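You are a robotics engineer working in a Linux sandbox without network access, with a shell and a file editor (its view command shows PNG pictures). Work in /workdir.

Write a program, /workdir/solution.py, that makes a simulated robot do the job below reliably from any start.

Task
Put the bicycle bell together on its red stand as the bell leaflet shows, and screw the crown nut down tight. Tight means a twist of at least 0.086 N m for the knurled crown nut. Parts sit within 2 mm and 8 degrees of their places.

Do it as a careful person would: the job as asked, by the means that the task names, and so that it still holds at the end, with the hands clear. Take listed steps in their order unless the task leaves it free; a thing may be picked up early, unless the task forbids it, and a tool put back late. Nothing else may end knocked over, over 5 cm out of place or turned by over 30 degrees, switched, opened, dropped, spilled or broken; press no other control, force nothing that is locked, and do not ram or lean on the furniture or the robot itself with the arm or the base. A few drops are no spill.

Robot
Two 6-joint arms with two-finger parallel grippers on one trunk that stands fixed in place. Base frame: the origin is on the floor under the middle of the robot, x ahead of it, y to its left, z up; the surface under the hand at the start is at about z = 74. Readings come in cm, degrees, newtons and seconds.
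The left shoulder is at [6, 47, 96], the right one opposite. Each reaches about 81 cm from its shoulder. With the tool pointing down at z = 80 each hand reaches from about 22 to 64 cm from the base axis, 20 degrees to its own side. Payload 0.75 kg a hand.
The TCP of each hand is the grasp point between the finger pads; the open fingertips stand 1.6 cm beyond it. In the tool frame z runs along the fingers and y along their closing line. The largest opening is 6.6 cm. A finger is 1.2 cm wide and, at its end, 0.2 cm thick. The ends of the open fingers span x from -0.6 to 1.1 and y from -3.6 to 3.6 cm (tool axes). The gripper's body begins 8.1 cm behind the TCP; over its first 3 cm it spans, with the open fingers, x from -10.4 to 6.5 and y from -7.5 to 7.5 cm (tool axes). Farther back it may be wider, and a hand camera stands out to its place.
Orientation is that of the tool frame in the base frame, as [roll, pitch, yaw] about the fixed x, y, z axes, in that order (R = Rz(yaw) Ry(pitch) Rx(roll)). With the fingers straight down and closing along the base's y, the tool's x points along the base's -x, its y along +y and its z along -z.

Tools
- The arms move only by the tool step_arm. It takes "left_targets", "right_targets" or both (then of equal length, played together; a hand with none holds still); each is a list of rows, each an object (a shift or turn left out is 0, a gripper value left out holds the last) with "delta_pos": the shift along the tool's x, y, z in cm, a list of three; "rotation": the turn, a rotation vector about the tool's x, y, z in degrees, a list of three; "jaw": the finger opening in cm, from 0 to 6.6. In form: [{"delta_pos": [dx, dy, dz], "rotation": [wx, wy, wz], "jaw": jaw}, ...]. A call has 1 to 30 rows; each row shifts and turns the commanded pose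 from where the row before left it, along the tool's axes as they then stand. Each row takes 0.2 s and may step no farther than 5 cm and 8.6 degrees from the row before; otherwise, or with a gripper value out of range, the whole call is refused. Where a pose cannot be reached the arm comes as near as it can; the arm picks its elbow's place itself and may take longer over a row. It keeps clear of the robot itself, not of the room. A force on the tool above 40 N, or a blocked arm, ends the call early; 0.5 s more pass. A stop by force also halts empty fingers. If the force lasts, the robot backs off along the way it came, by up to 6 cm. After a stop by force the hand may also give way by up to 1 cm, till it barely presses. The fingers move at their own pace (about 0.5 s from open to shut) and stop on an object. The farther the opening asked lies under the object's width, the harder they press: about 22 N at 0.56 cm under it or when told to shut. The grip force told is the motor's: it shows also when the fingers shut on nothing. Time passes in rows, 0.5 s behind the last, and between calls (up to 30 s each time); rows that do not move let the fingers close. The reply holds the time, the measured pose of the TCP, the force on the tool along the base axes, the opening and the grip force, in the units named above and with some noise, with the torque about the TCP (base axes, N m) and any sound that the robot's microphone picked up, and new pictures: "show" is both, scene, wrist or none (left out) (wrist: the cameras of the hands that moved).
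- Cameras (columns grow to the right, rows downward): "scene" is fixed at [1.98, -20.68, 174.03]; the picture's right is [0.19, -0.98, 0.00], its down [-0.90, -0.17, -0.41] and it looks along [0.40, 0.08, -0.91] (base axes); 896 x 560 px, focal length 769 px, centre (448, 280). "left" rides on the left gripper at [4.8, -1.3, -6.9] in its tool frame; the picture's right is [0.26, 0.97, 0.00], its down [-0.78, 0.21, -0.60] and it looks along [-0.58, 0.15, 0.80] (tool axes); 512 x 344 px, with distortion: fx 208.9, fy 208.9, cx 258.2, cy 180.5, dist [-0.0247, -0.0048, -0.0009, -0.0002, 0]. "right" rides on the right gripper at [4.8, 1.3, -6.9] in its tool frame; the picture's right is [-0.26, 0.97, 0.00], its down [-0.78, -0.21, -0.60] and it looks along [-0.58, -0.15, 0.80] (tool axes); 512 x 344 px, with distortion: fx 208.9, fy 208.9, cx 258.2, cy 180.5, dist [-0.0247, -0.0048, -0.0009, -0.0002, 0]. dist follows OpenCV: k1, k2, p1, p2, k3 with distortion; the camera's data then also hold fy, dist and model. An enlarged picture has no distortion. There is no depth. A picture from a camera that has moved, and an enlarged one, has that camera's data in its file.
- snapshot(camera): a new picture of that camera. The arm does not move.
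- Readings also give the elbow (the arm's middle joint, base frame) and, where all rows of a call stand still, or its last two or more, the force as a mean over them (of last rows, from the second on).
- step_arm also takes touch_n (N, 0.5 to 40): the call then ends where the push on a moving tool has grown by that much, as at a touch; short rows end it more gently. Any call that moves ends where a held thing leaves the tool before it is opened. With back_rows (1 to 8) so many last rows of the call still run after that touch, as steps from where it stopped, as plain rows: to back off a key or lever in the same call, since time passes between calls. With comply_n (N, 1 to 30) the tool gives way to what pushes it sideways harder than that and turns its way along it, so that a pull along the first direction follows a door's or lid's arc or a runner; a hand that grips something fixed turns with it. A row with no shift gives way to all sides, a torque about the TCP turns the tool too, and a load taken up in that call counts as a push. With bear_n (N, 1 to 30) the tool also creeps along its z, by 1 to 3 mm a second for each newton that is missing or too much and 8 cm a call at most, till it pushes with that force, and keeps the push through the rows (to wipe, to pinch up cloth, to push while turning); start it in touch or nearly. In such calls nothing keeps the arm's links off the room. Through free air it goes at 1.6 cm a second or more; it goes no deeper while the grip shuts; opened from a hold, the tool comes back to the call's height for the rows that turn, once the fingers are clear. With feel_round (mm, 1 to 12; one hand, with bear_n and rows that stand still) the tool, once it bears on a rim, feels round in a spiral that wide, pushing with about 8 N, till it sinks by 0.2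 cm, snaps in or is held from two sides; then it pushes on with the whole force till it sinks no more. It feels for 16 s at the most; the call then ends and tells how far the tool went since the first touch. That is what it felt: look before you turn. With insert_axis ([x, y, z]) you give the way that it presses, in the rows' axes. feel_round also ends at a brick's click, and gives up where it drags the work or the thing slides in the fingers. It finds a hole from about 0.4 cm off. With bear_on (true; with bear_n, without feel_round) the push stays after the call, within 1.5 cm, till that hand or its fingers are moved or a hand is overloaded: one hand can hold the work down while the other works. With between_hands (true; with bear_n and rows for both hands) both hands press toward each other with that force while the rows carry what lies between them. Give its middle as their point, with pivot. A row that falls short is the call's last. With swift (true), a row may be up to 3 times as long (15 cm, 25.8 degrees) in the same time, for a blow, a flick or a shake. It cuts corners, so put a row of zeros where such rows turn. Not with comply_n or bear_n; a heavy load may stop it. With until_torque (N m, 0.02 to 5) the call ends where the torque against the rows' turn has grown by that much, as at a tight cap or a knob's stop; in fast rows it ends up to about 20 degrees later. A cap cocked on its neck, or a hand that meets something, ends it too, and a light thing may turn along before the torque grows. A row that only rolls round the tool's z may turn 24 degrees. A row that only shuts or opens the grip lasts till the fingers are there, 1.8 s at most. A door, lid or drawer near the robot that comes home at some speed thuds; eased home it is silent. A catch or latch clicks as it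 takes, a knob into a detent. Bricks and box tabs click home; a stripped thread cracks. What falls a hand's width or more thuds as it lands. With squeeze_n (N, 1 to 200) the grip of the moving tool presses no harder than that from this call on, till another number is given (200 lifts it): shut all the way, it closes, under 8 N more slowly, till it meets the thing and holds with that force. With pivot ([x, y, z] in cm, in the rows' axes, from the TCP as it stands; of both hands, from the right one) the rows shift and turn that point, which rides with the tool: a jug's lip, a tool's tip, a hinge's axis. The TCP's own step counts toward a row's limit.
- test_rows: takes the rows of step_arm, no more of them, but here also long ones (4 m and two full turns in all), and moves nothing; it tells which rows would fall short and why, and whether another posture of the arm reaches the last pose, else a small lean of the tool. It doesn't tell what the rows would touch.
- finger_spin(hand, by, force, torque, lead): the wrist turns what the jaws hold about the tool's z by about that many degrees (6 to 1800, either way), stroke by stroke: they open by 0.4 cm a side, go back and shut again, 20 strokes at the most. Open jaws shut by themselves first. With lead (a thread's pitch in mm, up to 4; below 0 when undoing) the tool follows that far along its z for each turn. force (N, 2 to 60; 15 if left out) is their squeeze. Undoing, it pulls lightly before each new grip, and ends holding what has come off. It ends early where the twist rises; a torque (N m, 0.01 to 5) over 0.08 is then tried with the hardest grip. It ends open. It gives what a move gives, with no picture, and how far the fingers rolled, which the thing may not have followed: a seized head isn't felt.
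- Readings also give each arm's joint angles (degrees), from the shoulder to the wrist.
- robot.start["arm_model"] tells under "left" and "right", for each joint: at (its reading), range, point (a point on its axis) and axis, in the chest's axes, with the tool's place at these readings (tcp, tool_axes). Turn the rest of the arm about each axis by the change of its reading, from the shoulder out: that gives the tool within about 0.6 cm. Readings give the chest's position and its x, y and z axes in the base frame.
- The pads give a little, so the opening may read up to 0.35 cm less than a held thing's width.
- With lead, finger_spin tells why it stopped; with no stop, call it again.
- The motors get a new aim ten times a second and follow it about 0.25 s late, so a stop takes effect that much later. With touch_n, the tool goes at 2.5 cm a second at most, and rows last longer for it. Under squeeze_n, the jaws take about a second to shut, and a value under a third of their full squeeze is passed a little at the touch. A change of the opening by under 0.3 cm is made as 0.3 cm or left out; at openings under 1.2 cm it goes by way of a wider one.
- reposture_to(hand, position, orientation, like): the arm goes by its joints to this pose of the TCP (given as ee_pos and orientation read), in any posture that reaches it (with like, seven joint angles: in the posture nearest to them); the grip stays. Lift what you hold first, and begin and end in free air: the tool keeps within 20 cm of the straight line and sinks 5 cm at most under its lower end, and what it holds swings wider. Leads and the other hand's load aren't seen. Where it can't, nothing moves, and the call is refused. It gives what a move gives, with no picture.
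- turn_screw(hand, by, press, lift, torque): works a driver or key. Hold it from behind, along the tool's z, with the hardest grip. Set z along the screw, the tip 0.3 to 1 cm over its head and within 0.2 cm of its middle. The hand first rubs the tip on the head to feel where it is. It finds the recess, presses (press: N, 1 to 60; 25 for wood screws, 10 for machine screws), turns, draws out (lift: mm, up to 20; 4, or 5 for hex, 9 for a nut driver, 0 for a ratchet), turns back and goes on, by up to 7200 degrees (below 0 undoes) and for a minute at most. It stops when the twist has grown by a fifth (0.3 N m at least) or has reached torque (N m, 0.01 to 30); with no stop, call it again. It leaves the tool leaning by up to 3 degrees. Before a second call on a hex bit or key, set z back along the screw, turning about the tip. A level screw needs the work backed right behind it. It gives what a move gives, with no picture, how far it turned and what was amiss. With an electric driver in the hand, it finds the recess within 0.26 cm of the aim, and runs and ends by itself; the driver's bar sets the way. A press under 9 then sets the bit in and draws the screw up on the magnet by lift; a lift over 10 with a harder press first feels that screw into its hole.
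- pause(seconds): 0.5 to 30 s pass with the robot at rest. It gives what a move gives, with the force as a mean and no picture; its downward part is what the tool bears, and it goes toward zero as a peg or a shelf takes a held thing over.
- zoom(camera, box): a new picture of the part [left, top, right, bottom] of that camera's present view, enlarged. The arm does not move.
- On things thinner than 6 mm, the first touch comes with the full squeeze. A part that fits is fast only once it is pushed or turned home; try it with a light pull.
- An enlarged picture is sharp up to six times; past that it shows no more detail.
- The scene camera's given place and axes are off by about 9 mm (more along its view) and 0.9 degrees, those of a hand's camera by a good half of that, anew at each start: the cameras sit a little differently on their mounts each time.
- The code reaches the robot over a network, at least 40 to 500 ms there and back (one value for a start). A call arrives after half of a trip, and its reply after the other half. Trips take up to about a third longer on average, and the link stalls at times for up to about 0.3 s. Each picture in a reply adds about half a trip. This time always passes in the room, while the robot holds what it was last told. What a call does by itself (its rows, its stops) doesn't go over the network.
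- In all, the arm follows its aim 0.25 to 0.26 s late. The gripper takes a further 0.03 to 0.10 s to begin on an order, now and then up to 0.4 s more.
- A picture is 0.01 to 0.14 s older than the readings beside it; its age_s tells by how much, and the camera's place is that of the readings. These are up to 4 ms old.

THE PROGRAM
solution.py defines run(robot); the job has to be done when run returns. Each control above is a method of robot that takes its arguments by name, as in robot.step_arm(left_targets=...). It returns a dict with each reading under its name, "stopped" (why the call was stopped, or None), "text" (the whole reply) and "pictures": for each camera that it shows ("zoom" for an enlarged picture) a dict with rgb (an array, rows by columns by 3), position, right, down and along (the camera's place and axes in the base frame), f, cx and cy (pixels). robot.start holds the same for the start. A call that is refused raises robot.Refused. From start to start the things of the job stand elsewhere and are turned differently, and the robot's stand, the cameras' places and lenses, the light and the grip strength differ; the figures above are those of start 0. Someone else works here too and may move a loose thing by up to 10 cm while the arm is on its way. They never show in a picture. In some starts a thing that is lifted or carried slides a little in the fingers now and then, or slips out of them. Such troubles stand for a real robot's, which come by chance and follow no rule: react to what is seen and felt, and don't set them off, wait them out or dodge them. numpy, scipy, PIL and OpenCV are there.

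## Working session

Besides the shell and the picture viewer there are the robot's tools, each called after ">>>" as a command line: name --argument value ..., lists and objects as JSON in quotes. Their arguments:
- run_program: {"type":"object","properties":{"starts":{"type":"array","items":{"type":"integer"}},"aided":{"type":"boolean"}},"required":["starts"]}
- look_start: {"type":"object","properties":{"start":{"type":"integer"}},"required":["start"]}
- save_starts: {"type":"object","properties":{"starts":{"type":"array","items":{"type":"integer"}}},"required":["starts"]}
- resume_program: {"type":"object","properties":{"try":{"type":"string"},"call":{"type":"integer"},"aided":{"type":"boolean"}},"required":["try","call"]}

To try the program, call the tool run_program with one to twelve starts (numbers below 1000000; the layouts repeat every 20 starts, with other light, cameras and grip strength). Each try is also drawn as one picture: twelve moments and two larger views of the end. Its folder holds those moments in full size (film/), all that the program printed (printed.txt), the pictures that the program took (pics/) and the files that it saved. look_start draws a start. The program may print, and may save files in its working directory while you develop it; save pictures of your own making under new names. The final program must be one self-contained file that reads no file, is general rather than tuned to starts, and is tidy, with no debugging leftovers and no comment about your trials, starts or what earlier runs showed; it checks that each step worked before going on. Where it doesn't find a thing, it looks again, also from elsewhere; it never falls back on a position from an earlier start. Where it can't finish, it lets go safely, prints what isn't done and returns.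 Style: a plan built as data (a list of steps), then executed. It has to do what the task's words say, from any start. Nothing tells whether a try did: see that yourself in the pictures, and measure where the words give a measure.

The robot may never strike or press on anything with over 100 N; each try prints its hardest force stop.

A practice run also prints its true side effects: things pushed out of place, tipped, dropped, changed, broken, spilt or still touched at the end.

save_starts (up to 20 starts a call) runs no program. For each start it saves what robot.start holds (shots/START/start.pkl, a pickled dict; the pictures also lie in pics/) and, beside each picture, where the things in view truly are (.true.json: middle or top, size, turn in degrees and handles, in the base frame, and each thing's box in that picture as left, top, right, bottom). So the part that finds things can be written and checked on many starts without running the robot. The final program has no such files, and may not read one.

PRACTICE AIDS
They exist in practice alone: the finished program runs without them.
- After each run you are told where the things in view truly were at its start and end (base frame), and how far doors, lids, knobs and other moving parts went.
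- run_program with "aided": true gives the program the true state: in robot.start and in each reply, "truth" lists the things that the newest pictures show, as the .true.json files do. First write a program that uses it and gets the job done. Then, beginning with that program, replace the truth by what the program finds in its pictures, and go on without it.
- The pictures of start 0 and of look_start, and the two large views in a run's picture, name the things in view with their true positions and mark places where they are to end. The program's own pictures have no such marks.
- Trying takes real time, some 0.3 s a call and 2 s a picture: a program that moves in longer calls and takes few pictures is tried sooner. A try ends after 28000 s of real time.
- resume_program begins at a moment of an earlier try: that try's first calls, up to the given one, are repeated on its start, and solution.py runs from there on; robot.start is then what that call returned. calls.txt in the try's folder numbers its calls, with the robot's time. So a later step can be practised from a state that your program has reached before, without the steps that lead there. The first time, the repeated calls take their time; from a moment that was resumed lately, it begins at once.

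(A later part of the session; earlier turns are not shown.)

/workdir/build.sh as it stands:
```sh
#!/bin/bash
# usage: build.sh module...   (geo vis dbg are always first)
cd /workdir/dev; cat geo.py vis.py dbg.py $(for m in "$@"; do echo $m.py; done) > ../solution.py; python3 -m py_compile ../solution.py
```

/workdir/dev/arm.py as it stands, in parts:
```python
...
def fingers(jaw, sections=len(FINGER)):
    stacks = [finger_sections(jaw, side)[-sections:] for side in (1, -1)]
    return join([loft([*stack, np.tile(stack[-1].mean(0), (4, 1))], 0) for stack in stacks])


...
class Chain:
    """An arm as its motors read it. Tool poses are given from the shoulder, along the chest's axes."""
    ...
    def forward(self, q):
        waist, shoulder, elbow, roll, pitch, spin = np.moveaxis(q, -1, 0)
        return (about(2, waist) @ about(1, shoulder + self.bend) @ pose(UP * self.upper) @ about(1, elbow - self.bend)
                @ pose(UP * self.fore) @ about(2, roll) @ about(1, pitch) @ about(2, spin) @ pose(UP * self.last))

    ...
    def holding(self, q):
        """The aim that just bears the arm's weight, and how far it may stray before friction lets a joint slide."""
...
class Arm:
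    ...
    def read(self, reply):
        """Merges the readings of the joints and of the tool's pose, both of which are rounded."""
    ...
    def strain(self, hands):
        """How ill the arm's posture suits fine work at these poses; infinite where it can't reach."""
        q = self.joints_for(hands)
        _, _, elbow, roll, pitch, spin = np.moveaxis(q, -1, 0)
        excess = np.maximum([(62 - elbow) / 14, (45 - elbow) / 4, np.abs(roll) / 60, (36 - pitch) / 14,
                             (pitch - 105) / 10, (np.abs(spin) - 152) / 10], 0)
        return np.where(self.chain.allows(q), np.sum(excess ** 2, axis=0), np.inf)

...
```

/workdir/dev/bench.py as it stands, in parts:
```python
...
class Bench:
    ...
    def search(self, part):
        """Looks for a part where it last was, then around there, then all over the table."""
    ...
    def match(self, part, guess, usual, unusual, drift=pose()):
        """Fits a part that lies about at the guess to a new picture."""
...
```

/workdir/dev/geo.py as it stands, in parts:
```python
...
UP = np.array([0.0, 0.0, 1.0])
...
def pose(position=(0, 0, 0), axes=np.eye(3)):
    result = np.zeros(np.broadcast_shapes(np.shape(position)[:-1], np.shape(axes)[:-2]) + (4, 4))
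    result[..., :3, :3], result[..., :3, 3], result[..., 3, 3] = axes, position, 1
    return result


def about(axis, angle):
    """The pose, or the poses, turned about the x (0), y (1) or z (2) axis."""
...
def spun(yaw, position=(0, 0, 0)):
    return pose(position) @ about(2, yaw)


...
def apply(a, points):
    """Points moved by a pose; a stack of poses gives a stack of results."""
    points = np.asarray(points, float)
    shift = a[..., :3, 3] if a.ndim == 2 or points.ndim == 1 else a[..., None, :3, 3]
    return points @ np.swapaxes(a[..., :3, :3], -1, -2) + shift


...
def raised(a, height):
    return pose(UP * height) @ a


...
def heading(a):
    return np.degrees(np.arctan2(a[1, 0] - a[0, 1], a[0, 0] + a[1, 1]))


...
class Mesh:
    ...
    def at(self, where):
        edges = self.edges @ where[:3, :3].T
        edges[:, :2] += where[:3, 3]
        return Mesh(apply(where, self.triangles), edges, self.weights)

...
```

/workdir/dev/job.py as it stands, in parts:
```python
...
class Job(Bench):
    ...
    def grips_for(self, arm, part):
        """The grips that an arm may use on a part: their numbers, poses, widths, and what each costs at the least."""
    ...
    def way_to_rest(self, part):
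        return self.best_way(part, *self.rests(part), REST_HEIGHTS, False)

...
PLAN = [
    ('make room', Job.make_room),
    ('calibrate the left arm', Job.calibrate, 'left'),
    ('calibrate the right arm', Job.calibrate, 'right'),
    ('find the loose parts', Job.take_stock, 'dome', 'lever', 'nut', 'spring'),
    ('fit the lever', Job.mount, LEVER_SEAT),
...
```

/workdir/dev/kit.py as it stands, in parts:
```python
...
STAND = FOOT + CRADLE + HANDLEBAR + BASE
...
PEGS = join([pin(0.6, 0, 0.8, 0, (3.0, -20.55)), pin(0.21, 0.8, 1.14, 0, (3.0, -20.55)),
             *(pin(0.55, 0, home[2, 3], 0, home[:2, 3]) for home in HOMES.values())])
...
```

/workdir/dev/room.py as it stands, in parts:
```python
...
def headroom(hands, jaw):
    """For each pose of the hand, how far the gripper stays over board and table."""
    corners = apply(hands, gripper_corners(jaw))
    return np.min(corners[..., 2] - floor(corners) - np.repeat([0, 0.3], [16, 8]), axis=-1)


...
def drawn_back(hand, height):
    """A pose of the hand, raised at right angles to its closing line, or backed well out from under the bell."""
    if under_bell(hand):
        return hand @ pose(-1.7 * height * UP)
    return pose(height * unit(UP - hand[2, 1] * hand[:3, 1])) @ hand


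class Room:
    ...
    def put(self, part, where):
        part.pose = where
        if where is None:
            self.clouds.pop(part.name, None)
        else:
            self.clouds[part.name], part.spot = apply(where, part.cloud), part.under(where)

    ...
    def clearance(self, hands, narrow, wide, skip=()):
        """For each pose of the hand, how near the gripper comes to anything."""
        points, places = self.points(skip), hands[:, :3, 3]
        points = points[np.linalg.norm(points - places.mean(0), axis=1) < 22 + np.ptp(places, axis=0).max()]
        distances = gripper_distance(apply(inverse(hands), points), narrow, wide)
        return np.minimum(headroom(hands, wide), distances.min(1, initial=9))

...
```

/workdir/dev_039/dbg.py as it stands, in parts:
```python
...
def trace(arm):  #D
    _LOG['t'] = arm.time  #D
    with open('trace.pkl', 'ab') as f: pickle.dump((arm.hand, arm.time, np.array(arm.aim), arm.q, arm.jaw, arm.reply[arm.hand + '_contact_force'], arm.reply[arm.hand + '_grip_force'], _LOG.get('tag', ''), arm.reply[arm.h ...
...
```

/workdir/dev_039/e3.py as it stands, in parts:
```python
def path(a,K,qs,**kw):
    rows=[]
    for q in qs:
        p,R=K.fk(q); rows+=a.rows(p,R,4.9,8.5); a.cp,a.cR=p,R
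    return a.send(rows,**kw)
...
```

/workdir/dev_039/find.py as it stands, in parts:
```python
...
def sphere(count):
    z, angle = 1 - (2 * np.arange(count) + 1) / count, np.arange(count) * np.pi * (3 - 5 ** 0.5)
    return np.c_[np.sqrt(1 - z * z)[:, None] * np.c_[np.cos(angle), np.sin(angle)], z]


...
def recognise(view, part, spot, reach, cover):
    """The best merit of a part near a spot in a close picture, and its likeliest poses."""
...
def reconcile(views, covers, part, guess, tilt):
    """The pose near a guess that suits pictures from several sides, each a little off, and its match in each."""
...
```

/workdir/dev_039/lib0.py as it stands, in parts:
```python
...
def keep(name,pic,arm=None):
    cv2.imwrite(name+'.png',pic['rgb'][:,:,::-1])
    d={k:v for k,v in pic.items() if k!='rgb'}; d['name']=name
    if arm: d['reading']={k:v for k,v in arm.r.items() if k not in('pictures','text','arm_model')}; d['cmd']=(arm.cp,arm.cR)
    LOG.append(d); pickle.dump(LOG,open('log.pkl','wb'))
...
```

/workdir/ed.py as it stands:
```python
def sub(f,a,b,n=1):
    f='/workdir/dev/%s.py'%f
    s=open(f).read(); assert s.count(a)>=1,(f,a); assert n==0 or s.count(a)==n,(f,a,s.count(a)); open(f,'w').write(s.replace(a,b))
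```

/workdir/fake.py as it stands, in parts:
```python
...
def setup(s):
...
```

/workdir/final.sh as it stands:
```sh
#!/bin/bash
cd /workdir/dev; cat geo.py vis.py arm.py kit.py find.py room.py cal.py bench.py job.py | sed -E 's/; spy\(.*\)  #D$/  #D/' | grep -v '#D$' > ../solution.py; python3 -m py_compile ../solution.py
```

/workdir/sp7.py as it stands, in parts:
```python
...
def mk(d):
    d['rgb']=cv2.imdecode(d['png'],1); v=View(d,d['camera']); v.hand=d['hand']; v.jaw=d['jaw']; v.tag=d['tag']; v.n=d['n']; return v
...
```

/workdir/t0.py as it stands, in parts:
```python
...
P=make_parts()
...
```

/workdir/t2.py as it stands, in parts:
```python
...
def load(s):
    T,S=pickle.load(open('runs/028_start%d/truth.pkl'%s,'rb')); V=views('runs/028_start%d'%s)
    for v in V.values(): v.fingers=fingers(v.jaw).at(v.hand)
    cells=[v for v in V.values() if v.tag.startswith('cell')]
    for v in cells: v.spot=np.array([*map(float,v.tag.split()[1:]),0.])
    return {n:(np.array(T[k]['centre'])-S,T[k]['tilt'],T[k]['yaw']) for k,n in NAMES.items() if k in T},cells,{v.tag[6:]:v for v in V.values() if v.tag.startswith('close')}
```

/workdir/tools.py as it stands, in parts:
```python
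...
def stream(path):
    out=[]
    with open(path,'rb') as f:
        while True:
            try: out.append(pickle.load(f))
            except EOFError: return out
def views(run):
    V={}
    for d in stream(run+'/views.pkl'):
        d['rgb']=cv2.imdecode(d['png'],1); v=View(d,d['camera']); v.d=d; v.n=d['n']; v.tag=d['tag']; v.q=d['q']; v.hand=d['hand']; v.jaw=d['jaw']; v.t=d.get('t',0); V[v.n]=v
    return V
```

```bash
cd /workdir; for r in runs/037_start609 runs/038_start714 runs/043_start1016 runs/043_start1017 runs/043_start1014 runs/043_start1006; do echo $r; grep -B8 "there is no way" $r/log.txt | grep EXAMINE | cut -c1-140 | tail -2; done; sed -n 395,420p runs/043_start1006/log.txt | cut -c1-190; cat t0.py; cat cover.py
```

```text
runs/037_start609
runs/038_start714
[2223 261] EXAMINE nut merits [0.471 0.549] score 0.323 [17.096 -2.502 -0.068] tilt 89 yaw -31 low -0.87 sights 0.80 | 7.8 t89 z-0.87, 7.8 t
[2248 266] EXAMINE nut merits [0.539 0.48 ] score 0.401 [17.109 -2.516 -0.01 ] tilt 90 yaw -30 low -0.81 sights 0.79 | 9.1 t90 z-0.81, 8.9 t
runs/043_start1016
[1702 218] EXAMINE spring merits [0.46  0.457] score 0.297 [ 4.447 -0.269  2.412] tilt 78 yaw 81 low 2.02 sights 0.61 | 5.1 t78 z2.02, 5.1 t
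[1741 225] EXAMINE spring merits [0.442 0.452] score 0.400 [ 4.125 -0.211  2.296] tilt 105 yaw 81 low 1.98 sights 0.56 | 6.9 t105 z1.98, 6.8
runs/043_start1017
[1848 300] EXAMINE spring merits [0.438 0.552] score 0.258 [-4.919  2.197  0.262] tilt 0 yaw 89 low 0.00 sights 0.77 | 7.3 t0 z0.00, 5.5 t17
[1893 309] EXAMINE spring merits [0.433 0.559] score 0.268 [-4.897  2.218  0.262] tilt 0 yaw 90 low 0.00 sights 0.77 | 7.4 t0 z0.00, 7.4 t0 
runs/043_start1014
[2719 282] EXAMINE rotor merits [0.503 0.472] score 0.572 [-11.719   4.371   0.703] tilt 90 yaw 53 low 0.03 sights 0.53 | 13.3 t90 z0.03, 13
[2744 287] EXAMINE rotor merits [0.5   0.583] score 0.617 [-11.74    4.388   0.685] tilt 89 yaw 53 low 0.01 sights 0.53 | 14.8 t89 z0.01, 14
runs/043_start1006
[3416 315] EXAMINE nut merits [0.535 0.515] score 0.576 [15.218 -3.869 -0.069] tilt 89 yaw 75 low -0.87 sights 0.79 | 12.4 t89 z-0.87, 12.3 
[3456 320] EXAMINE nut merits [0.464 0.502] score 0.589 [15.216 -3.932 -0.032] tilt 89 yaw 76 low -0.83 sights 0.78 | 12.4 t89 z-0.83, 12.4 
[2261 165] drift 0.78/0.86 n99 [-0.007  0.013  0.043 -0.214  0.03  -0.134]
[2261 165] held nut 0.72/0.72 n197 [0.001 0.001 0.001 0.204 0.266 0.002] jaw 1.520
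[2261 165] above [0.019 0.01  0.017]
[2298 165]    settled 17 slides left 0 aims 4 s 33 [-0.019  0.022  0.014 -0.324  0.546 -0.039]
[2298 166] drift 0.84/0.84 n136 [ 0.02  -0.003  0.016 -0.042  0.005 -0.051]
[2298 166] held nut 0.71/0.69 n195 [-0.014 -0.002  0.012  0.678 -0.096 -0.193] jaw 1.520
[2298 166] engaged [-0.014  0.001 -0.004]
[2301 166]    settled 0 slides left 2 aims 0 s 0 [ 0.02   0.015  0.017 -0.502  0.128 -0.478]
[2303 166] released 2.220 [ 0.076 -0.048  0.081 -0.076 -0.225 -0.089]
[2312 168] drift 0.70/0.74 n303 [-0.003 -0.016  0.03   0.076  0.097  0.049]
[2312 168] look nut 0.49/0.48 n251 [-0.034 -0.025 -0.031 -0.124  0.082  0.519]
[2312 168] INSPECT nut [-0.035 -0.026 -0.031 -0.125  0.083  0.519]
[2312 168]       truth knurled crown nut [ 0.  0. 10.] yaw -18.000 tilt 0
[2312 168] ## step 18 calls None
[2340 170] drift 0.79/0.80 n117 [-0.024 -0.012  0.017 -0.041  0.068 -0.014]
[2340 170] look nut 0.63/0.63 n296 [ 0.003  0.006  0.043 -0.131  0.012  0.457]
[2340 170] NUT [0.002 0.004 9.392]
[2340 170]       truth chrome dome [0.  0.  7.8] yaw -35.000 tilt 1
[2340 170]       truth knurled crown nut [ 0.  0. 10.] yaw -18.000 tilt 0
[2340 170]       truth bell stand [0.  0.  4.8] yaw -90.000 tilt 0
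[2350 170]    settled 3 slides left 3 aims 1 s 5 [-0.004  0.012 -0.024  0.027  0.069  0.042]
[2354 170]    spun True -0.035 1.520 [-0.141  0.126  0.287]
[2360 171] drift 0.76/0.77 n119 [-0.036 -0.006  0.017 -0.035  0.072 -0.016]
[2360 172] look nut 0.11/0.12 n298 [ 0.008 -0.01   0.038  0.011  0.011 -1.348]
[2360 172] SETBACK screw the nut down tight the nut is not on its thread
[2371 172] ===== nut
import os,sys; sys.path.insert(0,'/workdir')
from m import *
os.makedirs('/tmp/w',exist_ok=True)
for f in ('dbg','arm','kit','find','room','cal','bench','job'): exec(open('/workdir/dev/%s.py'%f).read())
def note(*a): print(*['%.3f'%x if isinstance(x,float) else x for x in a])
def show(*a): pass
P=make_parts()
def inhand(v):
    w=View(v.d,inverse(v.hand)@v.camera); w.n=v.n; w.jaw=v.jaw; return w
LOG=_LOG
import tools; tools._LOG=_LOG
# where can a dropped part be fetched from?
import sys; argv=sys.argv; sys.argv=['x']
exec(open('/workdir/fake.py').read().split("if __name__")[0])
s=int(argv[1]); job,S=setup(s); print('start',s,S[:2])
for name,f,*a in PLAN:
    if f is Job.mount: job.room.put(job.parts[a[0].name],a[0].pose)
rng=np.random.default_rng(1)
for seat,tilt in ((NUT_SEAT,90),(SECOND_RING_SEAT,0)):
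    part=job.parts[seat.name]; print(part.name); worst=0
    if part.name!='nut':
        for n in('dome','nut'): job.room.put(job.parts[n],None)
    for x in (19,17,14,10,-11,-15.5,-22):
        row=[]
        for y in (34,24,12,-2,-14,-24,-36):
            if x>15 and not -5<y<16: row.append('   .'); continue
            w=spun(rng.uniform(0,360),(x,y,0))@about(0,tilt)@pose(-part.middle); p=apply(w,part.cloud); w=raised(w,floor(p).max()-p[:,2].min())
            job.room.put(part,w); t=time.time()
            way=job.way_to_rest(part); worst=max(worst,time.time()-t)
            row.append('%4d'%way.cost if way else '   X')
        print('%5.1f'%x,*row)
    print('slowest %.1f'%worst)
```

```bash
cd /workdir && for r in runs/038_* runs/043_*; do echo -n "$r: "; grep -A9 -m1 "NUT \[" $r/log.txt | grep -E "NUT|spun" | head -4 | sed -E 's/^\[[0-9 ]+\] +//; s/spun True//' | tr '\n' ' ' | cut -c1-200; echo; done
```

```text
runs/038_start701: NUT [0.007 0.042 9.327]  0.043 1.590 [ 0.041  0.006 -0.001]  -0.003 1.560 [ 0.018 -0.001  0.072]  0.046 1.530 [ 0.012 -0.011  0.032] 

runs/038_start703: NUT [0.018 0.003 9.359]  0.051 1.520 [-0.027 -0.045 -0.026]  0.059 1.520 [-0.103 -0.005 -0.015]  0.036 1.520 [-0.127  0.136  0.034] 

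runs/038_start706: NUT [0.038 0.012 9.37 ]  0.040 1.540 [-0.015 -0.001 -0.003]  -0.006 1.540 [-0.03  -0.023  0.025]  0.006 1.500 [-0.062 -0.031  0.013] 

runs/038_start708: NUT [ 0.03  -0.009  9.359]  0.042 1.510 [0.011 0.008 0.063]  0.011 1.510 [-0.012  0.026  0.103]  0.069 1.510 [-0.055  0.038  0.087] 

runs/038_start709: NUT [ 0.013 -0.017  9.368]  0.050 1.520 [-0.055  0.003  0.356] NUT [ 0.009 -0.026  9.36 ]  0.054 1.520 [-0.04  -0.035  0.009] 

runs/038_start710: NUT [ 0.033 -0.025  9.336]  0.059 1.520 [-0.028 -0.007  0.032]  0.019 1.520 [-0.025 -0.011  0.049]  0.028 1.520 [-0.047 -0.03   0.068] 

runs/038_start712: NUT [ 0.007 -0.001  9.385]  0.034 1.520 [0.038 0.061 0.018]  0.034 1.520 [ 0.02  -0.041  0.11 ]  0.052 1.520 [-0.063 -0.01   0.101] 

runs/038_start713: NUT [0.002 0.008 9.361]  0.035 1.540 [ 0.021 -0.01  -0.039]  0.021 1.540 [ 0.008 -0.018 -0.047]  0.057 1.560 [-0.019 -0.013 -0.086] 

runs/038_start714: 
runs/038_start717: NUT [0.004 0.011 9.365]  0.035 1.540 [-0.009 -0.003 -0.011]  0.061 1.540 [-0.001 -0.008 -0.041]  -0.002 1.540 [-0.049  0.011 -0.051] 

runs/038_start718: NUT [ 0.018 -0.058  9.337]  0.062 1.510 [ 0.003  0.039 -0.009]  0.015 1.510 [ 0.039  0.065 -0.016]  0.030 1.510 [ 0.067  0.05  -0.027] 

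runs/038_start719: NUT [0.049 0.008 9.365]  0.043 1.510 [-0.018 -0.014 -0.008]  0.040 1.510 [-0.026 -0.053 -0.015]  0.063 1.510 [-0.059 -0.093  0.028] 

runs/043_start1000: 
runs/043_start1001: NUT [0.02  0.004 9.375]  0.035 1.550 [0.009 0.03  0.035]  0.024 1.520 [0.006 0.002 0.029]  0.011 1.520 [-0.075  0.09   0.125] 

runs/043_start1003: 
runs/043_start1005: NUT [ 0.03  -0.022  9.377]  0.051 1.560 [0.006 0.022 0.088]  -0.007 1.560 [0.027 0.007 0.13 ]  0.032 1.520 [-0.037  0.028  0.047] 

runs/043_start1006: NUT [0.002 0.004 9.392]  -0.035 1.520 [-0.141  0.126  0.287] 

runs/043_start1009: NUT [ 0.019 -0.016  9.382]  0.078 1.500 [ 0.001 -0.003 -0.045]  0.065 1.500 [ 0.004 -0.015  0.   ]  0.040 1.500 [-0.016 -0.027  0.02 ] 

runs/043_start1010: NUT [-0.005 -0.013  9.327]  0.059 1.510 [ 0.016  0.011 -0.097]  0.050 1.510 [ 0.044  0.012 -0.092]  0.022 1.510 [ 0.072 -0.004 -0.097] 

runs/043_start1012: NUT [0.026 0.001 9.383]  0.006 1.520 [-0.011  0.02  -0.108]  -0.015 1.520 [-0.03   0.02  -0.106]  0.030 1.520 [-0.098  0.098 -0.015] 

runs/043_start1014: 
runs/043_start1016: 
runs/043_start1017: 
runs/043_start1018: NUT [ 0.001 -0.028  9.352]  0.014 1.540 [-0.029  0.026 -0.009]  0.007 1.520 [-0.037  0.023 -0.033]  0.035 1.520 [-0.031  0.02  -0.034] 
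```

```bash
cd /workdir && ./final.sh && python3 unused.py; awk 'length>120' solution.py | wc -l; grep -n "_LOG\|note(\|spy(\|truth\|pickle\|open(\|CHANCE\|#D" solution.py | head; wc -l solution.py; cp solution.py final_044.py; rm -rf dev_044; cp -r dev dev_044
```

```text
unused def run
undefined []
0
1974 solution.py
```

>>> run_program --starts '[909,914]'

```text
start 909: the program ran to its end; ended at 2473 s after 1385 calls; force stops 0; side effects: none; picture: runs/044_start909/film.png
truly, at the start (base frame, cm): thumb lever middle [41.9, 15.3, 75.6], turned 164.0 degrees; return spring middle [29.2, -6.6, 74.3], turned 100.0 degrees; white gear middle [35.5, 7.5, 75.9], turned -90.0 degrees; brass pinion middle [35.5, 15.0, 76.0], turned -90.0 degrees; green rotor middle [43.5, 8.5, 76.2], turned -90.0 degrees; striker ring middle [43.8, 16.0, 75.9], turned -90.0 degrees; striker ring middle [50.6, 16.0, 75.9], turned -90.0 degrees; chrome dome middle [44.3, -16.4, 76.0], turned -107.0 degrees; knurled crown nut middle [28.8, -13.2, 74.6], turned 167.0 degrees; bell stand middle [44.0, -4.0, 79.7], turned -90.0 degrees; bell board middle [43.0, -4.0, 75.1], turned -90.0 degrees
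truly, at the end (base frame, cm): thumb lever middle [41.4, -5.4, 81.8], turned -88.0 degrees; return spring middle [43.8, -5.8, 81.7], turned 0.0 degrees; white gear middle [43.8, -2.6, 81.5], turned -58.0 degrees; brass pinion middle [43.9, -4.0, 81.7], turned 59.0 degrees; green rotor middle [43.9, -4.1, 82.5], turned -90.0 degrees; striker ring middle [44.0, -2.6, 82.5], turned -45.0 degrees; striker ring middle [43.9, -5.5, 82.5], turned 159.0 degrees; chrome dome middle [43.9, -4.1, 82.7], turned 94.0 degrees; knurled crown nut middle [43.9, -4.1, 84.4], turned -33.0 degrees; cage nut middle [54.0, -56.5, 76.1], turned -90.0 degrees; cage nut middle [54.0, -63.0, 76.1], turned -90.0 degrees; dust shield middle [60.5, -56.5, 75.9], turned -90.0 degrees; worn pulley middle [55.0, -70.5, 76.1], turned -90.0 degrees; dust shield middle [60.5, -63.0, 75.9], turned -90.0 degrees
Setback (fit the spring): stopped in row 7 (left hand): the held thing left the tool; the commanded pose i
The bell is put together and its nut is tight.

start 914: the program ran to its end; ended at 2246 s after 1296 calls; force stops 0; side effects: none; picture: runs/044_start914/film.png
truly, at the start (base frame, cm): thumb lever middle [29.9, -3.8, 75.6], turned 77.0 degrees; return spring middle [35.7, -37.2, 74.3], turned -97.0 degrees; white gear middle [30.5, 2.5, 75.9], turned -90.0 degrees; brass pinion middle [30.5, 10.0, 76.0], turned -90.0 degrees; green rotor middle [38.5, 3.5, 76.2], turned -90.0 degrees; striker ring middle [38.8, 11.0, 75.9], turned -90.0 degrees; striker ring middle [45.6, 11.0, 75.9], turned -90.0 degrees; chrome dome middle [45.0, -34.3, 76.0], turned -135.0 degrees; knurled crown nut middle [52.7, -12.0, 74.8], turned -85.0 degrees; bell stand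 middle [39.0, -9.0, 79.7], turned -90.0 degrees; bell board middle [38.0, -9.0, 75.1], turned -90.0 degrees; bell leaflet middle [65.0, -36.5, 87.3], turned -90.0 degrees; orange t-shirt middle [68.7, -3.5, 76.6], its own corners (two of the hem, then the upper outer ends) [[66.4, 2.0, 74.6], [71.1, -0.5, 74.2], [65.3, -4.4, 74.1], [83.3, -3.3, 74.7]], the middle of its top edge [72.5, -7.4, 74.2], 20% lying open; folded orange t-shirt middle [67.5, 19.2, 77.1], turned -89.0 degrees
truly, at the end (base frame, cm): thumb lever middle [36.5, -10.4, 81.8], turned -89.0 degrees; white gear middle [38.8, -7.6, 81.5], turned -173.0 degrees; brass pinion middle [39.0, -9.1, 81.7], turned -88.0 degrees; green rotor middle [38.9, -9.1, 82.5], turned -88.0 degrees; striker ring middle [38.8, -7.5, 82.5], turned -44.0 degrees; striker ring middle [38.9, -10.6, 82.5], turned 158.0 degrees; chrome dome middle [38.9, -9.1, 82.7], turned 59.0 degrees; knurled crown nut middle [38.9, -9.1, 84.4], turned -130.0 degrees; cage nut middle [49.0, -61.5, 76.1], turned -90.0 degrees; cage nut middle [49.0, -68.0, 76.1], turned -90.0 degrees; dust shield middle [55.5, -61.5, 75.9], turned -90.0 degrees; bell leaflet middle [65.0, -36.5, 87.3], turned -90.0 degrees; dust shield middle [55.5, -68.0, 75.9], turned -90.0 degrees; worn pulley middle [50.0, -75.5, 76.1], turned -90.0 degrees; dust shield middle [62.0, -61.5, 75.9], turned -90.0 degrees
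Setback (fit the gear): stopped in row 21 (right hand): the held thing left the tool; the commanded pose
The bell is put together and its nut is tight.
```

```bash
cd /workdir
export OMP_NUM_THREADS=1 OPENBLAS_NUM_THREADS=1; cat > nt.py <<'E'
from t0 import *
from tools import stream
import re
class R: start=pickle.load(open('/workdir/shots/0/start.pkl','rb'))
for run in sys.argv[1:]:
    L=open('/workdir/runs/%s/log.txt'%run).read()
    t1=int(re.search(r'\[(\d+) \d+\] +spun',L)[1])
    print(run)
    prev=None
    for x in stream('/workdir/runs/%s/trace.pkl'%run):
        if t1-9<x[1]<t1+5:
            ch=Chain(R.start,x[0]); aim,play=ch.holding(x[3])
            print('%.1f'%x[1],x[0][0],'q',x[3].round(2),'(aim-hold)/play',((x[2]-aim)/play).round(2),'jaw',x[4],'F',x[5], 'z %.2f'%ch.forward(x[3])[2,3])
E
python3 nt.py 043_start1006 038_start709 043_start1005 2>&1 | cut -c1-190
```

```text
043_start1006
2345.4 l q [ -42.01   52.79   42.93   -4.91   79.54 -153.6 ] (aim-hold)/play [-1.11 -0.2  -1.33  0.89  0.69 -1.22] jaw 2.59 F [-5.6, 6.5, -3.8] z -9.43
2346.7 l q [ -42.01   52.77   42.79   -4.89   79.59 -153.6 ] (aim-hold)/play [-1.08 -0.19 -1.07  0.78  0.5  -1.18] jaw 2.59 F [-4.2, 4.3, -3.5] z -9.34
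2347.7 l q [ -42.05   52.81   42.7    -4.88   79.39 -153.62] (aim-hold)/play [-0.4  -0.39 -0.09 -0.08  0.66  0.09] jaw 2.59 F [15.2, -13.3, 1.3] z -9.32
2350.0 l q [ -42.06   52.76   42.78   -4.88   79.39 -153.62] (aim-hold)/play [-0.37 -0.35 -0.23 -0.07  0.68  0.1 ] jaw 2.59 F [12.5, -10.9, 0.8] z -9.32
2350.9 l q [ -42.07   52.78   43.08   -4.92   79.09 -153.61] (aim-hold)/play [ 0.09  0.34 -0.21  0.29  0.98 -0.04] jaw 2.59 F [9.3, -8.4, 2.6] z -9.49
2353.1 l q [ -41.98   52.77   43.2    -4.89   78.92 -153.61] (aim-hold)/play [-0.42  0.35 -0.43  0.04  1.55 -0.03] jaw 1.52 F [6.9, -5.6, 1.5] z -9.54
2354.9 l q [ -41.98   52.68   42.79   -4.98   79.79 -102.13] (aim-hold)/play [-0.46  0.41  0.34  0.68 -1.26  3.27] jaw 1.52 F [-13.7, 12.5, -2.3] z -9.25
2356.3 l q [ -42.01   52.71   42.61   -5.     79.92 -101.61] (aim-hold)/play [-0.3   0.39  0.66  0.82 -1.67 -0.13] jaw 2.63 F [-3.2, 3.9, 1.5] z -9.19
2357.9 l q [ -41.97   52.79   43.1    -4.99   79.02 -153.4 ] (aim-hold)/play [-0.48  0.33 -0.25  0.82  1.22 -1.45] jaw 2.63 F [0.2, -1.0, 1.8] z -9.51
2358.9 l q [ -41.98   52.75   43.12   -4.99   79.34 -153.51] (aim-hold)/play [ 0.03  0.03 -0.04 -0.01 -1.06  0.69] jaw 2.63 F [-0.2, 0.1, -1.1] z -9.49
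038_start709
1925.0 r q [  47.16   52.98   42.82    3.92   85.24 -150.01] (aim-hold)/play [ 0.05  0.01 -0.18 -0.21  0.34  0.04] jaw 2.61 F [6.6, 8.7, 1.5] z -9.64
1925.9 r q [  47.13   52.96   42.58    3.9    85.51 -150.01] (aim-hold)/play [-0.47 -0.77  0.32  0.14 -0.87  0.02] jaw 2.61 F [7.1, 6.1, -1.7] z -9.50
1928.1 r q [  47.13   52.9    42.59    3.91   85.49 -150.02] (aim-hold)/play [-0.44 -0.72  0.31  0.05 -0.79  0.04] jaw 2.61 F [4.7, 7.0, -1.2] z -9.44
1929.0 r q [  47.14   52.88   43.31    3.91   84.84 -149.99] (aim-hold)/play [-0.05  0.36 -1.01  0.02  2.06 -0.17] jaw 2.61 F [8.6, 9.3, 0.8] z -9.80
1931.0 r q [  47.17   52.87   43.38    3.9    84.8  -149.98] (aim-hold)/play [-0.25  0.36 -1.15  0.09  2.18 -0.25] jaw 1.52 F [4.2, 2.9, 0.2] z -9.83
1933.5 r q [ 47.22  53.18  42.11   4.03  86.02 -98.41] (aim-hold)/play [-0.5   0.16  1.25 -0.85 -1.7   2.67] jaw 1.52 F [-14.7, -14.9, -4.5] z -9.47
1935.2 r q [ 47.19  53.2   42.1    4.    85.89 -98.28] (aim-hold)/play [-0.35  0.14  1.27 -0.66 -1.29  1.81] jaw 2.65 F [0.3, 1.5, 0.9] z -9.49
1936.4 r q [  47.17   53.2    42.25    3.9    85.76 -149.19] (aim-hold)/play [-0.22  0.14  0.98  0.05 -0.88 -2.46] jaw 2.65 F [-7.7, -7.2, -1.8] z -9.57
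1937.3 r q [  47.17   53.22   42.12    3.88   85.82 -149.49] (aim-hold)/play [-0.   -0.01  0.26  0.16 -0.18  1.95] jaw 2.65 F [2.4, 1.8, -0.6] z -9.52
043_start1005
4361.1 l q [ -46.47   54.35   41.42    0.31   70.86 -152.1 ] (aim-hold)/play [ 0.39  0.62 -0.4   0.13  0.75  0.  ] jaw 2.77 F [1.0, -1.8, 1.6] z -9.81
4363.2 l q [ -46.46   54.36   41.48    0.31   70.81 -152.1 ] (aim-hold)/play [ 0.36  0.62 -0.52  0.12  0.88 -0.01] jaw 2.77 F [0.7, -1.2, 1.3] z -9.85
4364.1 l q [ -46.45   54.38   41.49    0.31   70.8  -152.1 ] (aim-hold)/play [-0.06  0.33  0.34 -0.02  0.04 -0.02] jaw 2.77 F [4.2, -3.9, 1.6] z -9.88
4366.4 l q [ -46.43   54.41   41.62    0.36   70.83 -152.12] (aim-hold)/play [-0.19  0.31  0.11 -0.41 -0.04  0.15] jaw 1.52 F [-6.6, 7.1, 0.3] z -9.99
4369.3 l q [ -46.37   54.44   41.37    0.41   70.95 -100.5 ] (aim-hold)/play [-0.49  0.3   0.57 -0.83 -0.36  2.36] jaw 1.56 F [-8.9, 9.3, -0.8] z -9.88
4371.0 l q [-46.35  54.41  41.37   0.29  70.66 -48.71] (aim-hold)/play [-0.62  0.32  0.57  0.06  0.52  3.73] jaw 1.56 F [0.2, -0.9, -0.3] z -9.83
4372.7 l q [-46.48  54.41  41.49   0.39  70.58   3.39] (aim-hold)/play [ 0.12  0.32  0.35 -0.57  0.77  3.42] jaw 1.52 F [-1.6, 2.8, -0.5] z -9.90
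```

```bash
cd /workdir && ls -la /tmp/w/*.pkl 2>/dev/null | head -20; cat sp6.py sp7.py; cat tools.py | head -40; du -sh runs; df -h . | tail -1
```

```text
-rw-r--r-- 1 agent agent     2927 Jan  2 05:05 /tmp/w/spG.pkl
-rw-r--r-- 1 agent agent     2556 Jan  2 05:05 /tmp/w/spG2.pkl
-rw-r--r-- 1 agent agent     2585 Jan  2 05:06 /tmp/w/spG3.pkl
-rw-r--r-- 1 agent agent 50162362 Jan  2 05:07 /tmp/w/spex.pkl
-rw-r--r-- 1 agent agent    27603 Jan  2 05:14 /tmp/w/spresA.pkl
-rw-r--r-- 1 agent agent    27603 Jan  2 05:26 /tmp/w/spresB.pkl
-rw-r--r-- 1 agent agent    27603 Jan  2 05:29 /tmp/w/spresC.pkl
from t0 import *
import glob,re
out=[]
for run in sorted(glob.glob('runs/03[3-9]_*')+glob.glob('runs/04*')):
    if not os.path.exists(run+'/views.pkl'): continue
    D=tools.stream(run+'/views.pkl'); log=open(run+'/log.txt').read().split('\n')
    ex=[(int(re.match(r'\[(\d+)',l)[1]),i) for i,l in enumerate(log) if 'EXAMINE spring' in l]
    for t,i in ex:
        ds=[d for d in D if d['tag'].startswith('examine spring') and d['t']<t+1][-2:]
        if len(ds)<2 or ds[0]['tag']!=ds[1]['tag']: continue
        out.append((run,t,ds,log[i],log[i+1] if 'truth' in log[i+1] else ''))
pickle.dump(out,open('/tmp/w/spex.pkl','wb')); print(len(out))
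import collections; print(collections.Counter(o[0][5:] for o in out))
from t0 import *
from sp2 import offline_examine
import re
EYE=bush(0.22,0.355,0.225,0.028); EYES=EYE.at(pose((-1,0,0)))+EYE.at(pose((1,0,0)))
def cyl(w): return pin(0.255,-0.6,0.6,0).at(pose((0,0,.265))@about(1,90)).weighted(np.array([w,0]))
def hel(w):
    s=np.linspace(-.5,.5,81); sec=np.c_[.043*circle(4)+(0,.23),np.zeros(4)]
    return loft(apply(pose(np.outer(s*1.21,(1,0,0))+(0,0,.265))@about(0,s*8*360),sec),0).weighted(w)
MODELS={'A':SPRING,'B':EYES+cyl(.3),'C':EYES+hel(.2),'D':EYES+hel(.5)}
def spring(k):
    p=make_parts()['spring']; return Part('spring',MODELS[k],2,list(zip(p.grips,p.widths,p.costs)))
def mk(d):
    d['rgb']=cv2.imdecode(d['png'],1); v=View(d,d['camera']); v.hand=d['hand']; v.jaw=d['jaw']; v.tag=d['tag']; v.n=d['n']; return v
if __name__=='__main__':
  for k in sys.argv[1:]:
    part=spring(k); res=[]
    for run,t,ds,line,truth in pickle.load(open('/tmp/w/spex.pkl','rb')):
        vs=[mk(d) for d in ds]; spot=np.array(vs[0].tag.split()[-3:],float)
        span=346/vs[0].f*16; reach=1.8 if span>5.9 else 1.0
        t0=time.process_time(); m,s,T,r=offline_examine(part,vs,spot,reach); res.append((np.mean(m),s,T,r,time.process_time()-t0))
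    pickle.dump(res,open('/tmp/w/spres%s.pkl'%k,'wb'))
import pickle,sys,time,glob,os
exec(open('/workdir/dev/geo.py').read()); exec(open('/workdir/dev/vis.py').read())
np.set_printoptions(precision=3, suppress=True, linewidth=200)
from mont import mont
def loadviews(run):
    V={}
    for d in pickle.load(open(run+'/log.pkl','rb')):
        d['rgb']=cv2.imread(run+'/'+d['name']+'.png')[:,:,::-1].copy()
        U,_,W=np.linalg.svd(np.stack([d['right'],d['down'],d['along']],1))
        v=View(d,pose(d['position'],U@W)); v.d=d; v.read=v.camera.copy(); V[d['name']]=v
    return V
def overlay(v,mesh,cover=None,k=2,crop=None,text='',gain=1.):
    im=cv2.resize(np.clip(v.rgb[:,:,::-1]*float(gain),0,255).astype(np.uint8),None,fx=k,fy=k,interpolation=cv2.INTER_CUBIC)
    P=v.outline(mesh,cover,4./k*1.5)[0]; uv=(v.project(P)[0]+.5)*k-.5
    for p in uv: cv2.circle(im,tuple(np.round(p*4).astype(int)),3,(0,255,0),-1,cv2.LINE_AA,2)
    if crop is not None:
        c=(uv.min(0)+uv.max(0))/2 if len(uv) else np.array(im.shape[1::-1])/2
        im=cv2.getRectSubPix(im,crop,(float(c[0]),float(c[1])))
    cv2.putText(im,text,(4,16),0,.55,(0,255,255),1,cv2.LINE_AA)
    return im
def bundle(groups,build,par,free,widths=(3,2,1.5,1,1),prior=.1,cover=None):
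    """groups: [views, pose, spread]; refines shape parameters and one pose for each group"""
    par=dict(par)
    for width in widths:
        M=build(par); Ms=[build({**par,k:par[k]+1e-4}) for k in free]
        n=len(free); H=np.eye(n)/prior**2; g=np.zeros(n); blocks=[]
        for G in groups:
            views,T,spread=G[:3]; A=[];B=[];W=[];Y=[]
            for v in views:
                P,N,w,e,sh=v.outline(M.at(T),cover(v) if cover else None,3.)
                if not len(P): continue
                off,cl=v.steps(P,N,int(3*width)+2); near=cl*np.exp(-.5*(off/width)**2); tot=near.sum(1)
                R=v.rates(P,N,T[:3,3]); pt=lambda m:m.edges[e,0]*(1-sh[:,None])+m.edges[e,1]*sh[:,None]
                A.append(np.stack([np.sum(((pt(m)-pt(M))/1e-4)@T[:3,:3].T*R[:,:3],1) for m in Ms],1)); B.append(R*spread)
                W.append(w*tot/(tot+.25)); Y.append((near*off).sum(1)/(tot+1e-9))
            A,B,W,Y=map(np.concatenate,(A,B,W,Y)); C=np.linalg.inv((B.T*W)@B+np.eye(6)); AB=(A.T*W)@B
            H+=(A.T*W)@A-AB@C@AB.T; g+=A.T@(W*Y)-AB@C@(B.T@(W*Y)); blocks.append((C,AB,B.T@(W*Y)))
        d=np.linalg.solve(H,g)
        for k,x in zip(free,d): par[k]+=x
        for G,(C,AB,b) in zip(groups,blocks): G[1]=nudge(G[2]*(C@(b-AB.T@d)),G[1][:3,3])@G[1]
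13G	runs
/dev/vda        252G   15G   67G  18% /
```

```bash
cd /workdir && export OMP_NUM_THREADS=1 OPENBLAS_NUM_THREADS=1 && cat > ex0.py <<'E'
# gather all examine pairs
from t0 import *
import glob,re,collections
out=[]
for run in sorted(glob.glob('runs/03[7-8]_*')+glob.glob('runs/04*')):
    if not os.path.exists(run+'/views.pkl'): continue
    D=[d for d in tools.stream(run+'/views.pkl') if d['tag'].startswith('examine')]; log=open(run+'/log.txt').read().split('\n')
    for i,l in enumerate(log):
        m=re.match(r'\[(\d+) \d+\] EXAMINE (\D+) merits',l)
        if not m: continue
        t=int(m[1]); ds=[d for d in D if d['tag'].startswith('examine '+m[2]) and d['t']<t+1][-2:]
        if len(ds)<2 or ds[0]['tag']!=ds[1]['tag']: continue
        out.append((run,t,m[2],ds,l,[x for x in log[i+1:i+3] if 'truth' in x and m[2].split()[-1] in x]))
pickle.dump(out,open('/tmp/w/allex.pkl','wb')); print(len(out)); print(collections.Counter(o[2] for o in out))
E
python3 ex0.py; ls -la /tmp/w/allex.pkl; for r in runs/043_*; do grep -A2 "EXAMINE" $r/log.txt | grep truth | grep -v "tilt [0-9]$" | sed -E 's/^\[[0-9 ]+\] +truth //' | awk '{print $1,$2,$(NF)}' | uniq | tr '\n' ';'; echo " $r"; done
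```

```text
695
Counter({'dome': 230, 'spring': 183, 'nut': 96, 'lever': 76, 'rotor': 48, 'gear': 44, 'second ring': 10, 'first ring': 4, 'pinion': 4})
-rw-r--r-- 1 agent agent 297959416 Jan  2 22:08 /tmp/w/allex.pkl
thumb lever 90;chrome dome 180;chrome dome 161;chrome dome 180;chrome dome 163;chrome dome 180;chrome dome 179;chrome dome 180;chrome dome 164;chrome dome 180;chrome dome 171;chrome dome 180;chrome dome 161;chrome dome 180;chrome dome 164;chrome dome 165;chrome dome 180;chrome dome 178;chrome dome 162;chrome dome 180;chrome dome 164;chrome dome 180;chrome dome 162;chrome dome 161;chrome dome 180; runs/043_start1000
white gear 180;green rotor 22; runs/043_start1001
thumb lever 90;return spring 180; runs/043_start1003
thumb lever 90;white gear 90;chrome dome 42;chrome dome 39; runs/043_start1005
striker ring 180;knurled crown 90; runs/043_start1006
return spring 106;thumb lever 90;white gear 180;green rotor 12; runs/043_start1009
thumb lever 90; runs/043_start1010
thumb lever 23;return spring 106;green rotor 23;striker ring 180; runs/043_start1012
knurled crown 90;return spring 90;brass pinion 90;green rotor 180;green rotor 90; runs/043_start1014
thumb lever 19;thumb lever 90;return spring 106; runs/043_start1016
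thumb lever 90;return spring 180; runs/043_start1017
 runs/043_start1018
```

```bash
cd /workdir && export OMP_NUM_THREADS=1 OPENBLAS_NUM_THREADS=1 && cp -r dev dev_bak_pre45 && python3 - <<'E'
from ed import sub
sub('find',"ups = np.r_[[UP], sphere(90)]","ups = np.r_[[UP, -UP], sphere(90)]")
E
cat > ex1.py <<'E'
from t0 import *
from sp7 import mk
import re
X=pickle.load(open('/tmp/w/allex.pkl','rb')); which=sys.argv[1]
if which=='spring': I=[i for i,x in enumerate(X) if x[2]=='spring']
else:
    rng=np.random.default_rng(0); keep={'dome':.2,'nut':.5,'lever':.5,'rotor':.6,'gear':.7}
    I=[i for i,x in enumerate(X) if x[2]!='spring' and rng.random()<keep.get(x[2],1)]
X={i:X[i] for i in I}; res={}
for i,(run,t,name,ds,line,truth) in X.items():
    part=P[name]; vs=[mk(d) for d in ds]; spot=np.array(vs[0].tag.split()[-3:],float)
    span=346/vs[0].f*16; reach=1.8 if span>2.1*part.radius+3.05 else 1.0
    covers=[fingers(v.jaw).at(v.hand)+STAND+PEGS for v in vs]; merits,options=[],[]
    for order in (slice(None), slice(None, None, -1)):
        merit, guesses = recognise(vs[order][0], part, spot, reach, covers[order][0]); merits.append(merit)
        flat=[spun(heading(g), apply(g, part.middle)) @ about(0,roll) @ pose(-part.middle) for g in guesses if abs(g[2,2])>.9 for roll in (0,180)]
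        for kind,guess,tilt in [('free',g,6) for g in guesses]+[(k,g,.05) for k,g in zip(('up','down'),flat)]:
            where,matches=reconcile(vs[order],covers[order],part,guess,tilt)
            options.append((kind,sum(map(rating,matches)),min(m.score for m in matches),where))
    res[i]=(run,t,name,line,truth,np.mean(merits),options)
    for d in ds: d.pop('rgb')
pickle.dump(res,open('/tmp/w/opt_%s.pkl'%which,'wb'))
E
(python3 ex1.py spring > /tmp/w/o1.txt 2>&1 &) ; python3 ex1.py other > /tmp/w/o2.txt 2>&1; cat /tmp/w/o1.txt /tmp/w/o2.txt; ls /tmp/w/opt*
```

```text
Still running in the background as job /tmp/bash_jobs.1000/c5757707be2b (pid 18184).
```

```bash
cd /workdir && export OMP_NUM_THREADS=1 OPENBLAS_NUM_THREADS=1 && ./build.sh arm kit find room cal bench job && cat > nw.py <<'E'
# the cases where no way was found
import sys; argv=sys.argv; sys.argv=['x']
exec(open('/workdir/fake.py').read().split("if __name__")[0])
def lay(part,xy,yaw,tilt,level,axis=0):
    w=spun(yaw,(*xy,0))@about(axis,tilt)@pose(-part.middle); return raised(w,level-apply(w,part.cloud)[:,2].min())
def prepare(s,name):
    job,S=setup(s)
    for n,f,*a in PLAN:
        if f is Job.mount:
            if a[0].name==name: break
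            job.room.put(job.parts[a[0].name],a[0].pose)
    return job,S,job.parts[name]
CASES=[(16,'spring',(4.15,-.2),81,105,1.98),(17,'spring',(-4.9,2.2),90,180,0),(14,'rotor',(-11.73,4.38),53,90,0),(6,'nut',(15.2,-3.9),76,90,-.9),(14,'nut',(17.1,-2.5),-30,90,-.9)]
if __name__=='__main__':
  for s,name,xy,yaw,tilt,level in CASES:
    job,S,part=prepare(s,name); job.room.put(part,lay(part,xy,yaw,tilt,level)); t=time.time()
    way=job.way_to_rest(part); print(s,name,S[:2],way and way.cost,'%.1fs'%(time.time()-t))
    for arm in job.arms.values():
        hands=part.pose@part.grips; st=arm.strain(hands); hr=headroom(hands,part.widths.min())
        n,g,w,c=job.grips_for(arm,part)
        cl=np.array([job.room.clearance(np.array([drawn_back(part.pose@part.grips[k],h) for h in (0,1,3)]),part.widths[k],part.widths[k]+.35,[name]).min() for k in n[:400]])
        print('  ',arm.hand,'reach',np.isfinite(st).sum(),'+headroom',(np.isfinite(st)&(hr>0)).sum(),'cheap',len(n),'best clearance',cl.max(initial=-9).round(2), (cl>.04).sum())
E
python3 nw.py
```

```text
16 spring [49.  1.] None 2.7s
   left reach 85 +headroom 75 cheap 75 best clearance -0.1 0
   right reach 155 +headroom 64 cheap 64 best clearance -0.17 0
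17 spring [44. 11.] None 5.1s
   left reach 545 +headroom 242 cheap 242 best clearance -0.28 0
   right reach 108 +headroom 14 cheap 14 best clearance -0.48 0
14 rotor [39. -9.] None 0.0s
   left reach 0 +headroom 0 cheap 0 best clearance -9.0 0
   right reach 73 +headroom 0 cheap 0 best clearance -9.0 0
6 nut [49.  6.] None 0.1s
   left reach 0 +headroom 0 cheap 0 best clearance -9.0 0
   right reach 0 +headroom 0 cheap 0 best clearance -9.0 0
14 nut [39. -9.] 5.311939358052687 1.2s
   left reach 0 +headroom 0 cheap 0 best clearance -9.0 0
   right reach 182 +headroom 91 cheap 91 best clearance 0.73 54
```

```bash
cd /workdir && cat ed.py; grep -n "^def \|^class \|^RNG\|^UP\|    def " dev/geo.py; grep -n -A4 "^def circle\|^def raised\|^def between\|^def slant\|^def heading\|^def spun\|^def about" dev/geo.py | head -70; cat allplan.sh; cat /tmp/bash_jobs.1000/c5757707be2b/rc
```

```text
def sub(f,a,b,n=1):
    f='/workdir/dev/%s.py'%f
    s=open(f).read(); assert s.count(a)>=1,(f,a); assert n==0 or s.count(a)==n,(f,a,s.count(a)); open(f,'w').write(s.replace(a,b))
18:UP = np.array([0.0, 0.0, 1.0])
19:RNG = np.random.default_rng(0)
24:def unit(v):
29:def turn(vector):
33:def turn_vector(matrix):
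37:def pose(position=(0, 0, 0), axes=np.eye(3)):
43:def about(axis, angle):
53:def spun(yaw, position=(0, 0, 0)):
57:def inverse(a):
61:def apply(a, points):
68:def nudge(step, pivot):
74:def gap(a, b, pivot):
80:def between(start, end, count):
86:def raised(a, height):
90:def slant(a):
94:def heading(a):
98:def wrap(angle, period=360):
104:class Mesh:
109:    def __init__(self, triangles, edges, weights):
112:    def __add__(self, other):
116:    def at(self, where):
121:    def weighted(self, factor):
124:    def over(self, height):
127:    def cloud(self, spacing):
138:def join(meshes):
142:def loft(rings, crease=0.6):
159:def circle(count, start=0.0, end=360.0):
164:def lathe(profile, centre=(0, 0), count=24, crease=0.6):
169:def tube(inner, outer, bottom, top, centre=(0, 0), count=24):
174:def bush(inner, outer, top, chamfer=0.035):
179:def pin(radius, bottom, top, chamfer, centre=(0, 0)):
184:def prism(outline, bottom, top, middle=None):
192:def helix(radius, wire, length, turns):
199:def teeth(angles, pitch, root, tip, foot, crest):
206:def cog(count, bore, root, tip, foot, crest, height):
215:def box(x0, x1, y0, y1, z0, z1):
219:def soft_box(x0, x1, y0, y1, z0, z1, radius):
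43:def about(axis, angle):
44-    """The pose, or the poses, turned about the x (0), y (1) or z (2) axis."""
45-    i, j = (axis + 1) % 3, (axis + 2) % 3
46-    result = pose(np.zeros(np.shape(angle) + (3,)))
47-    result[..., i, i] = result[..., j, j] = np.cos(np.radians(angle))
--
53:def spun(yaw, position=(0, 0, 0)):
54-    return pose(position) @ about(2, yaw)
55-
56-
57-def inverse(a):
--
80:def between(start, end, count):
81-    """Poses on the straight way from one pose to another, without the first."""
82-    step = gap(end, start, start[:3, 3])
83-    return np.array([nudge(step * k / count, start[:3, 3]) @ start for k in range(1, count + 1)])
84-
--
86:def raised(a, height):
87-    return pose(UP * height) @ a
88-
89-
90:def slant(a):
91-    return np.degrees(np.arccos(np.clip(a[..., 2, 2], -1, 1)))
92-
93-
94:def heading(a):
95-    return np.degrees(np.arctan2(a[1, 0] - a[0, 1], a[0, 0] + a[1, 1]))
96-
97-
98-def wrap(angle, period=360):
--
159:def circle(count, start=0.0, end=360.0):
160-    angle = np.radians(np.linspace(start, end, count, endpoint=end - start < 360))
161-    return np.stack([np.cos(angle), np.sin(angle)], axis=1)
162-
163-
#!/bin/bash
export OMP_NUM_THREADS=1 OPENBLAS_NUM_THREADS=1
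(python3 fake.py $1 0 1 2 3 4 5 6 7 8 9 > /tmp/f1.txt & python3 fake.py $1 10 11 12 13 14 15 16 17 18 19 > /tmp/f2.txt; wait); cat /tmp/f1.txt /tmp/f2.txt | sed -E 's/\[ +/[/g; s/ +/ /g' | awk '/^start/{printf "\n%s %s%s%s:", $2,$3,$4,$5; next} {n=$1; k=2; if($2=="ring"){k=3}; i=index($0,"place"); split(substr($0,i+7),a," "); printf " %s %s%s%s e%s;", substr(n,1,3), ($k=="seat"?"":$k" "), $(k+1), $(k+2), a[3]}'; echocat: /tmp/bash_jobs.1000/c5757707be2b/rc: No such file or directory
```

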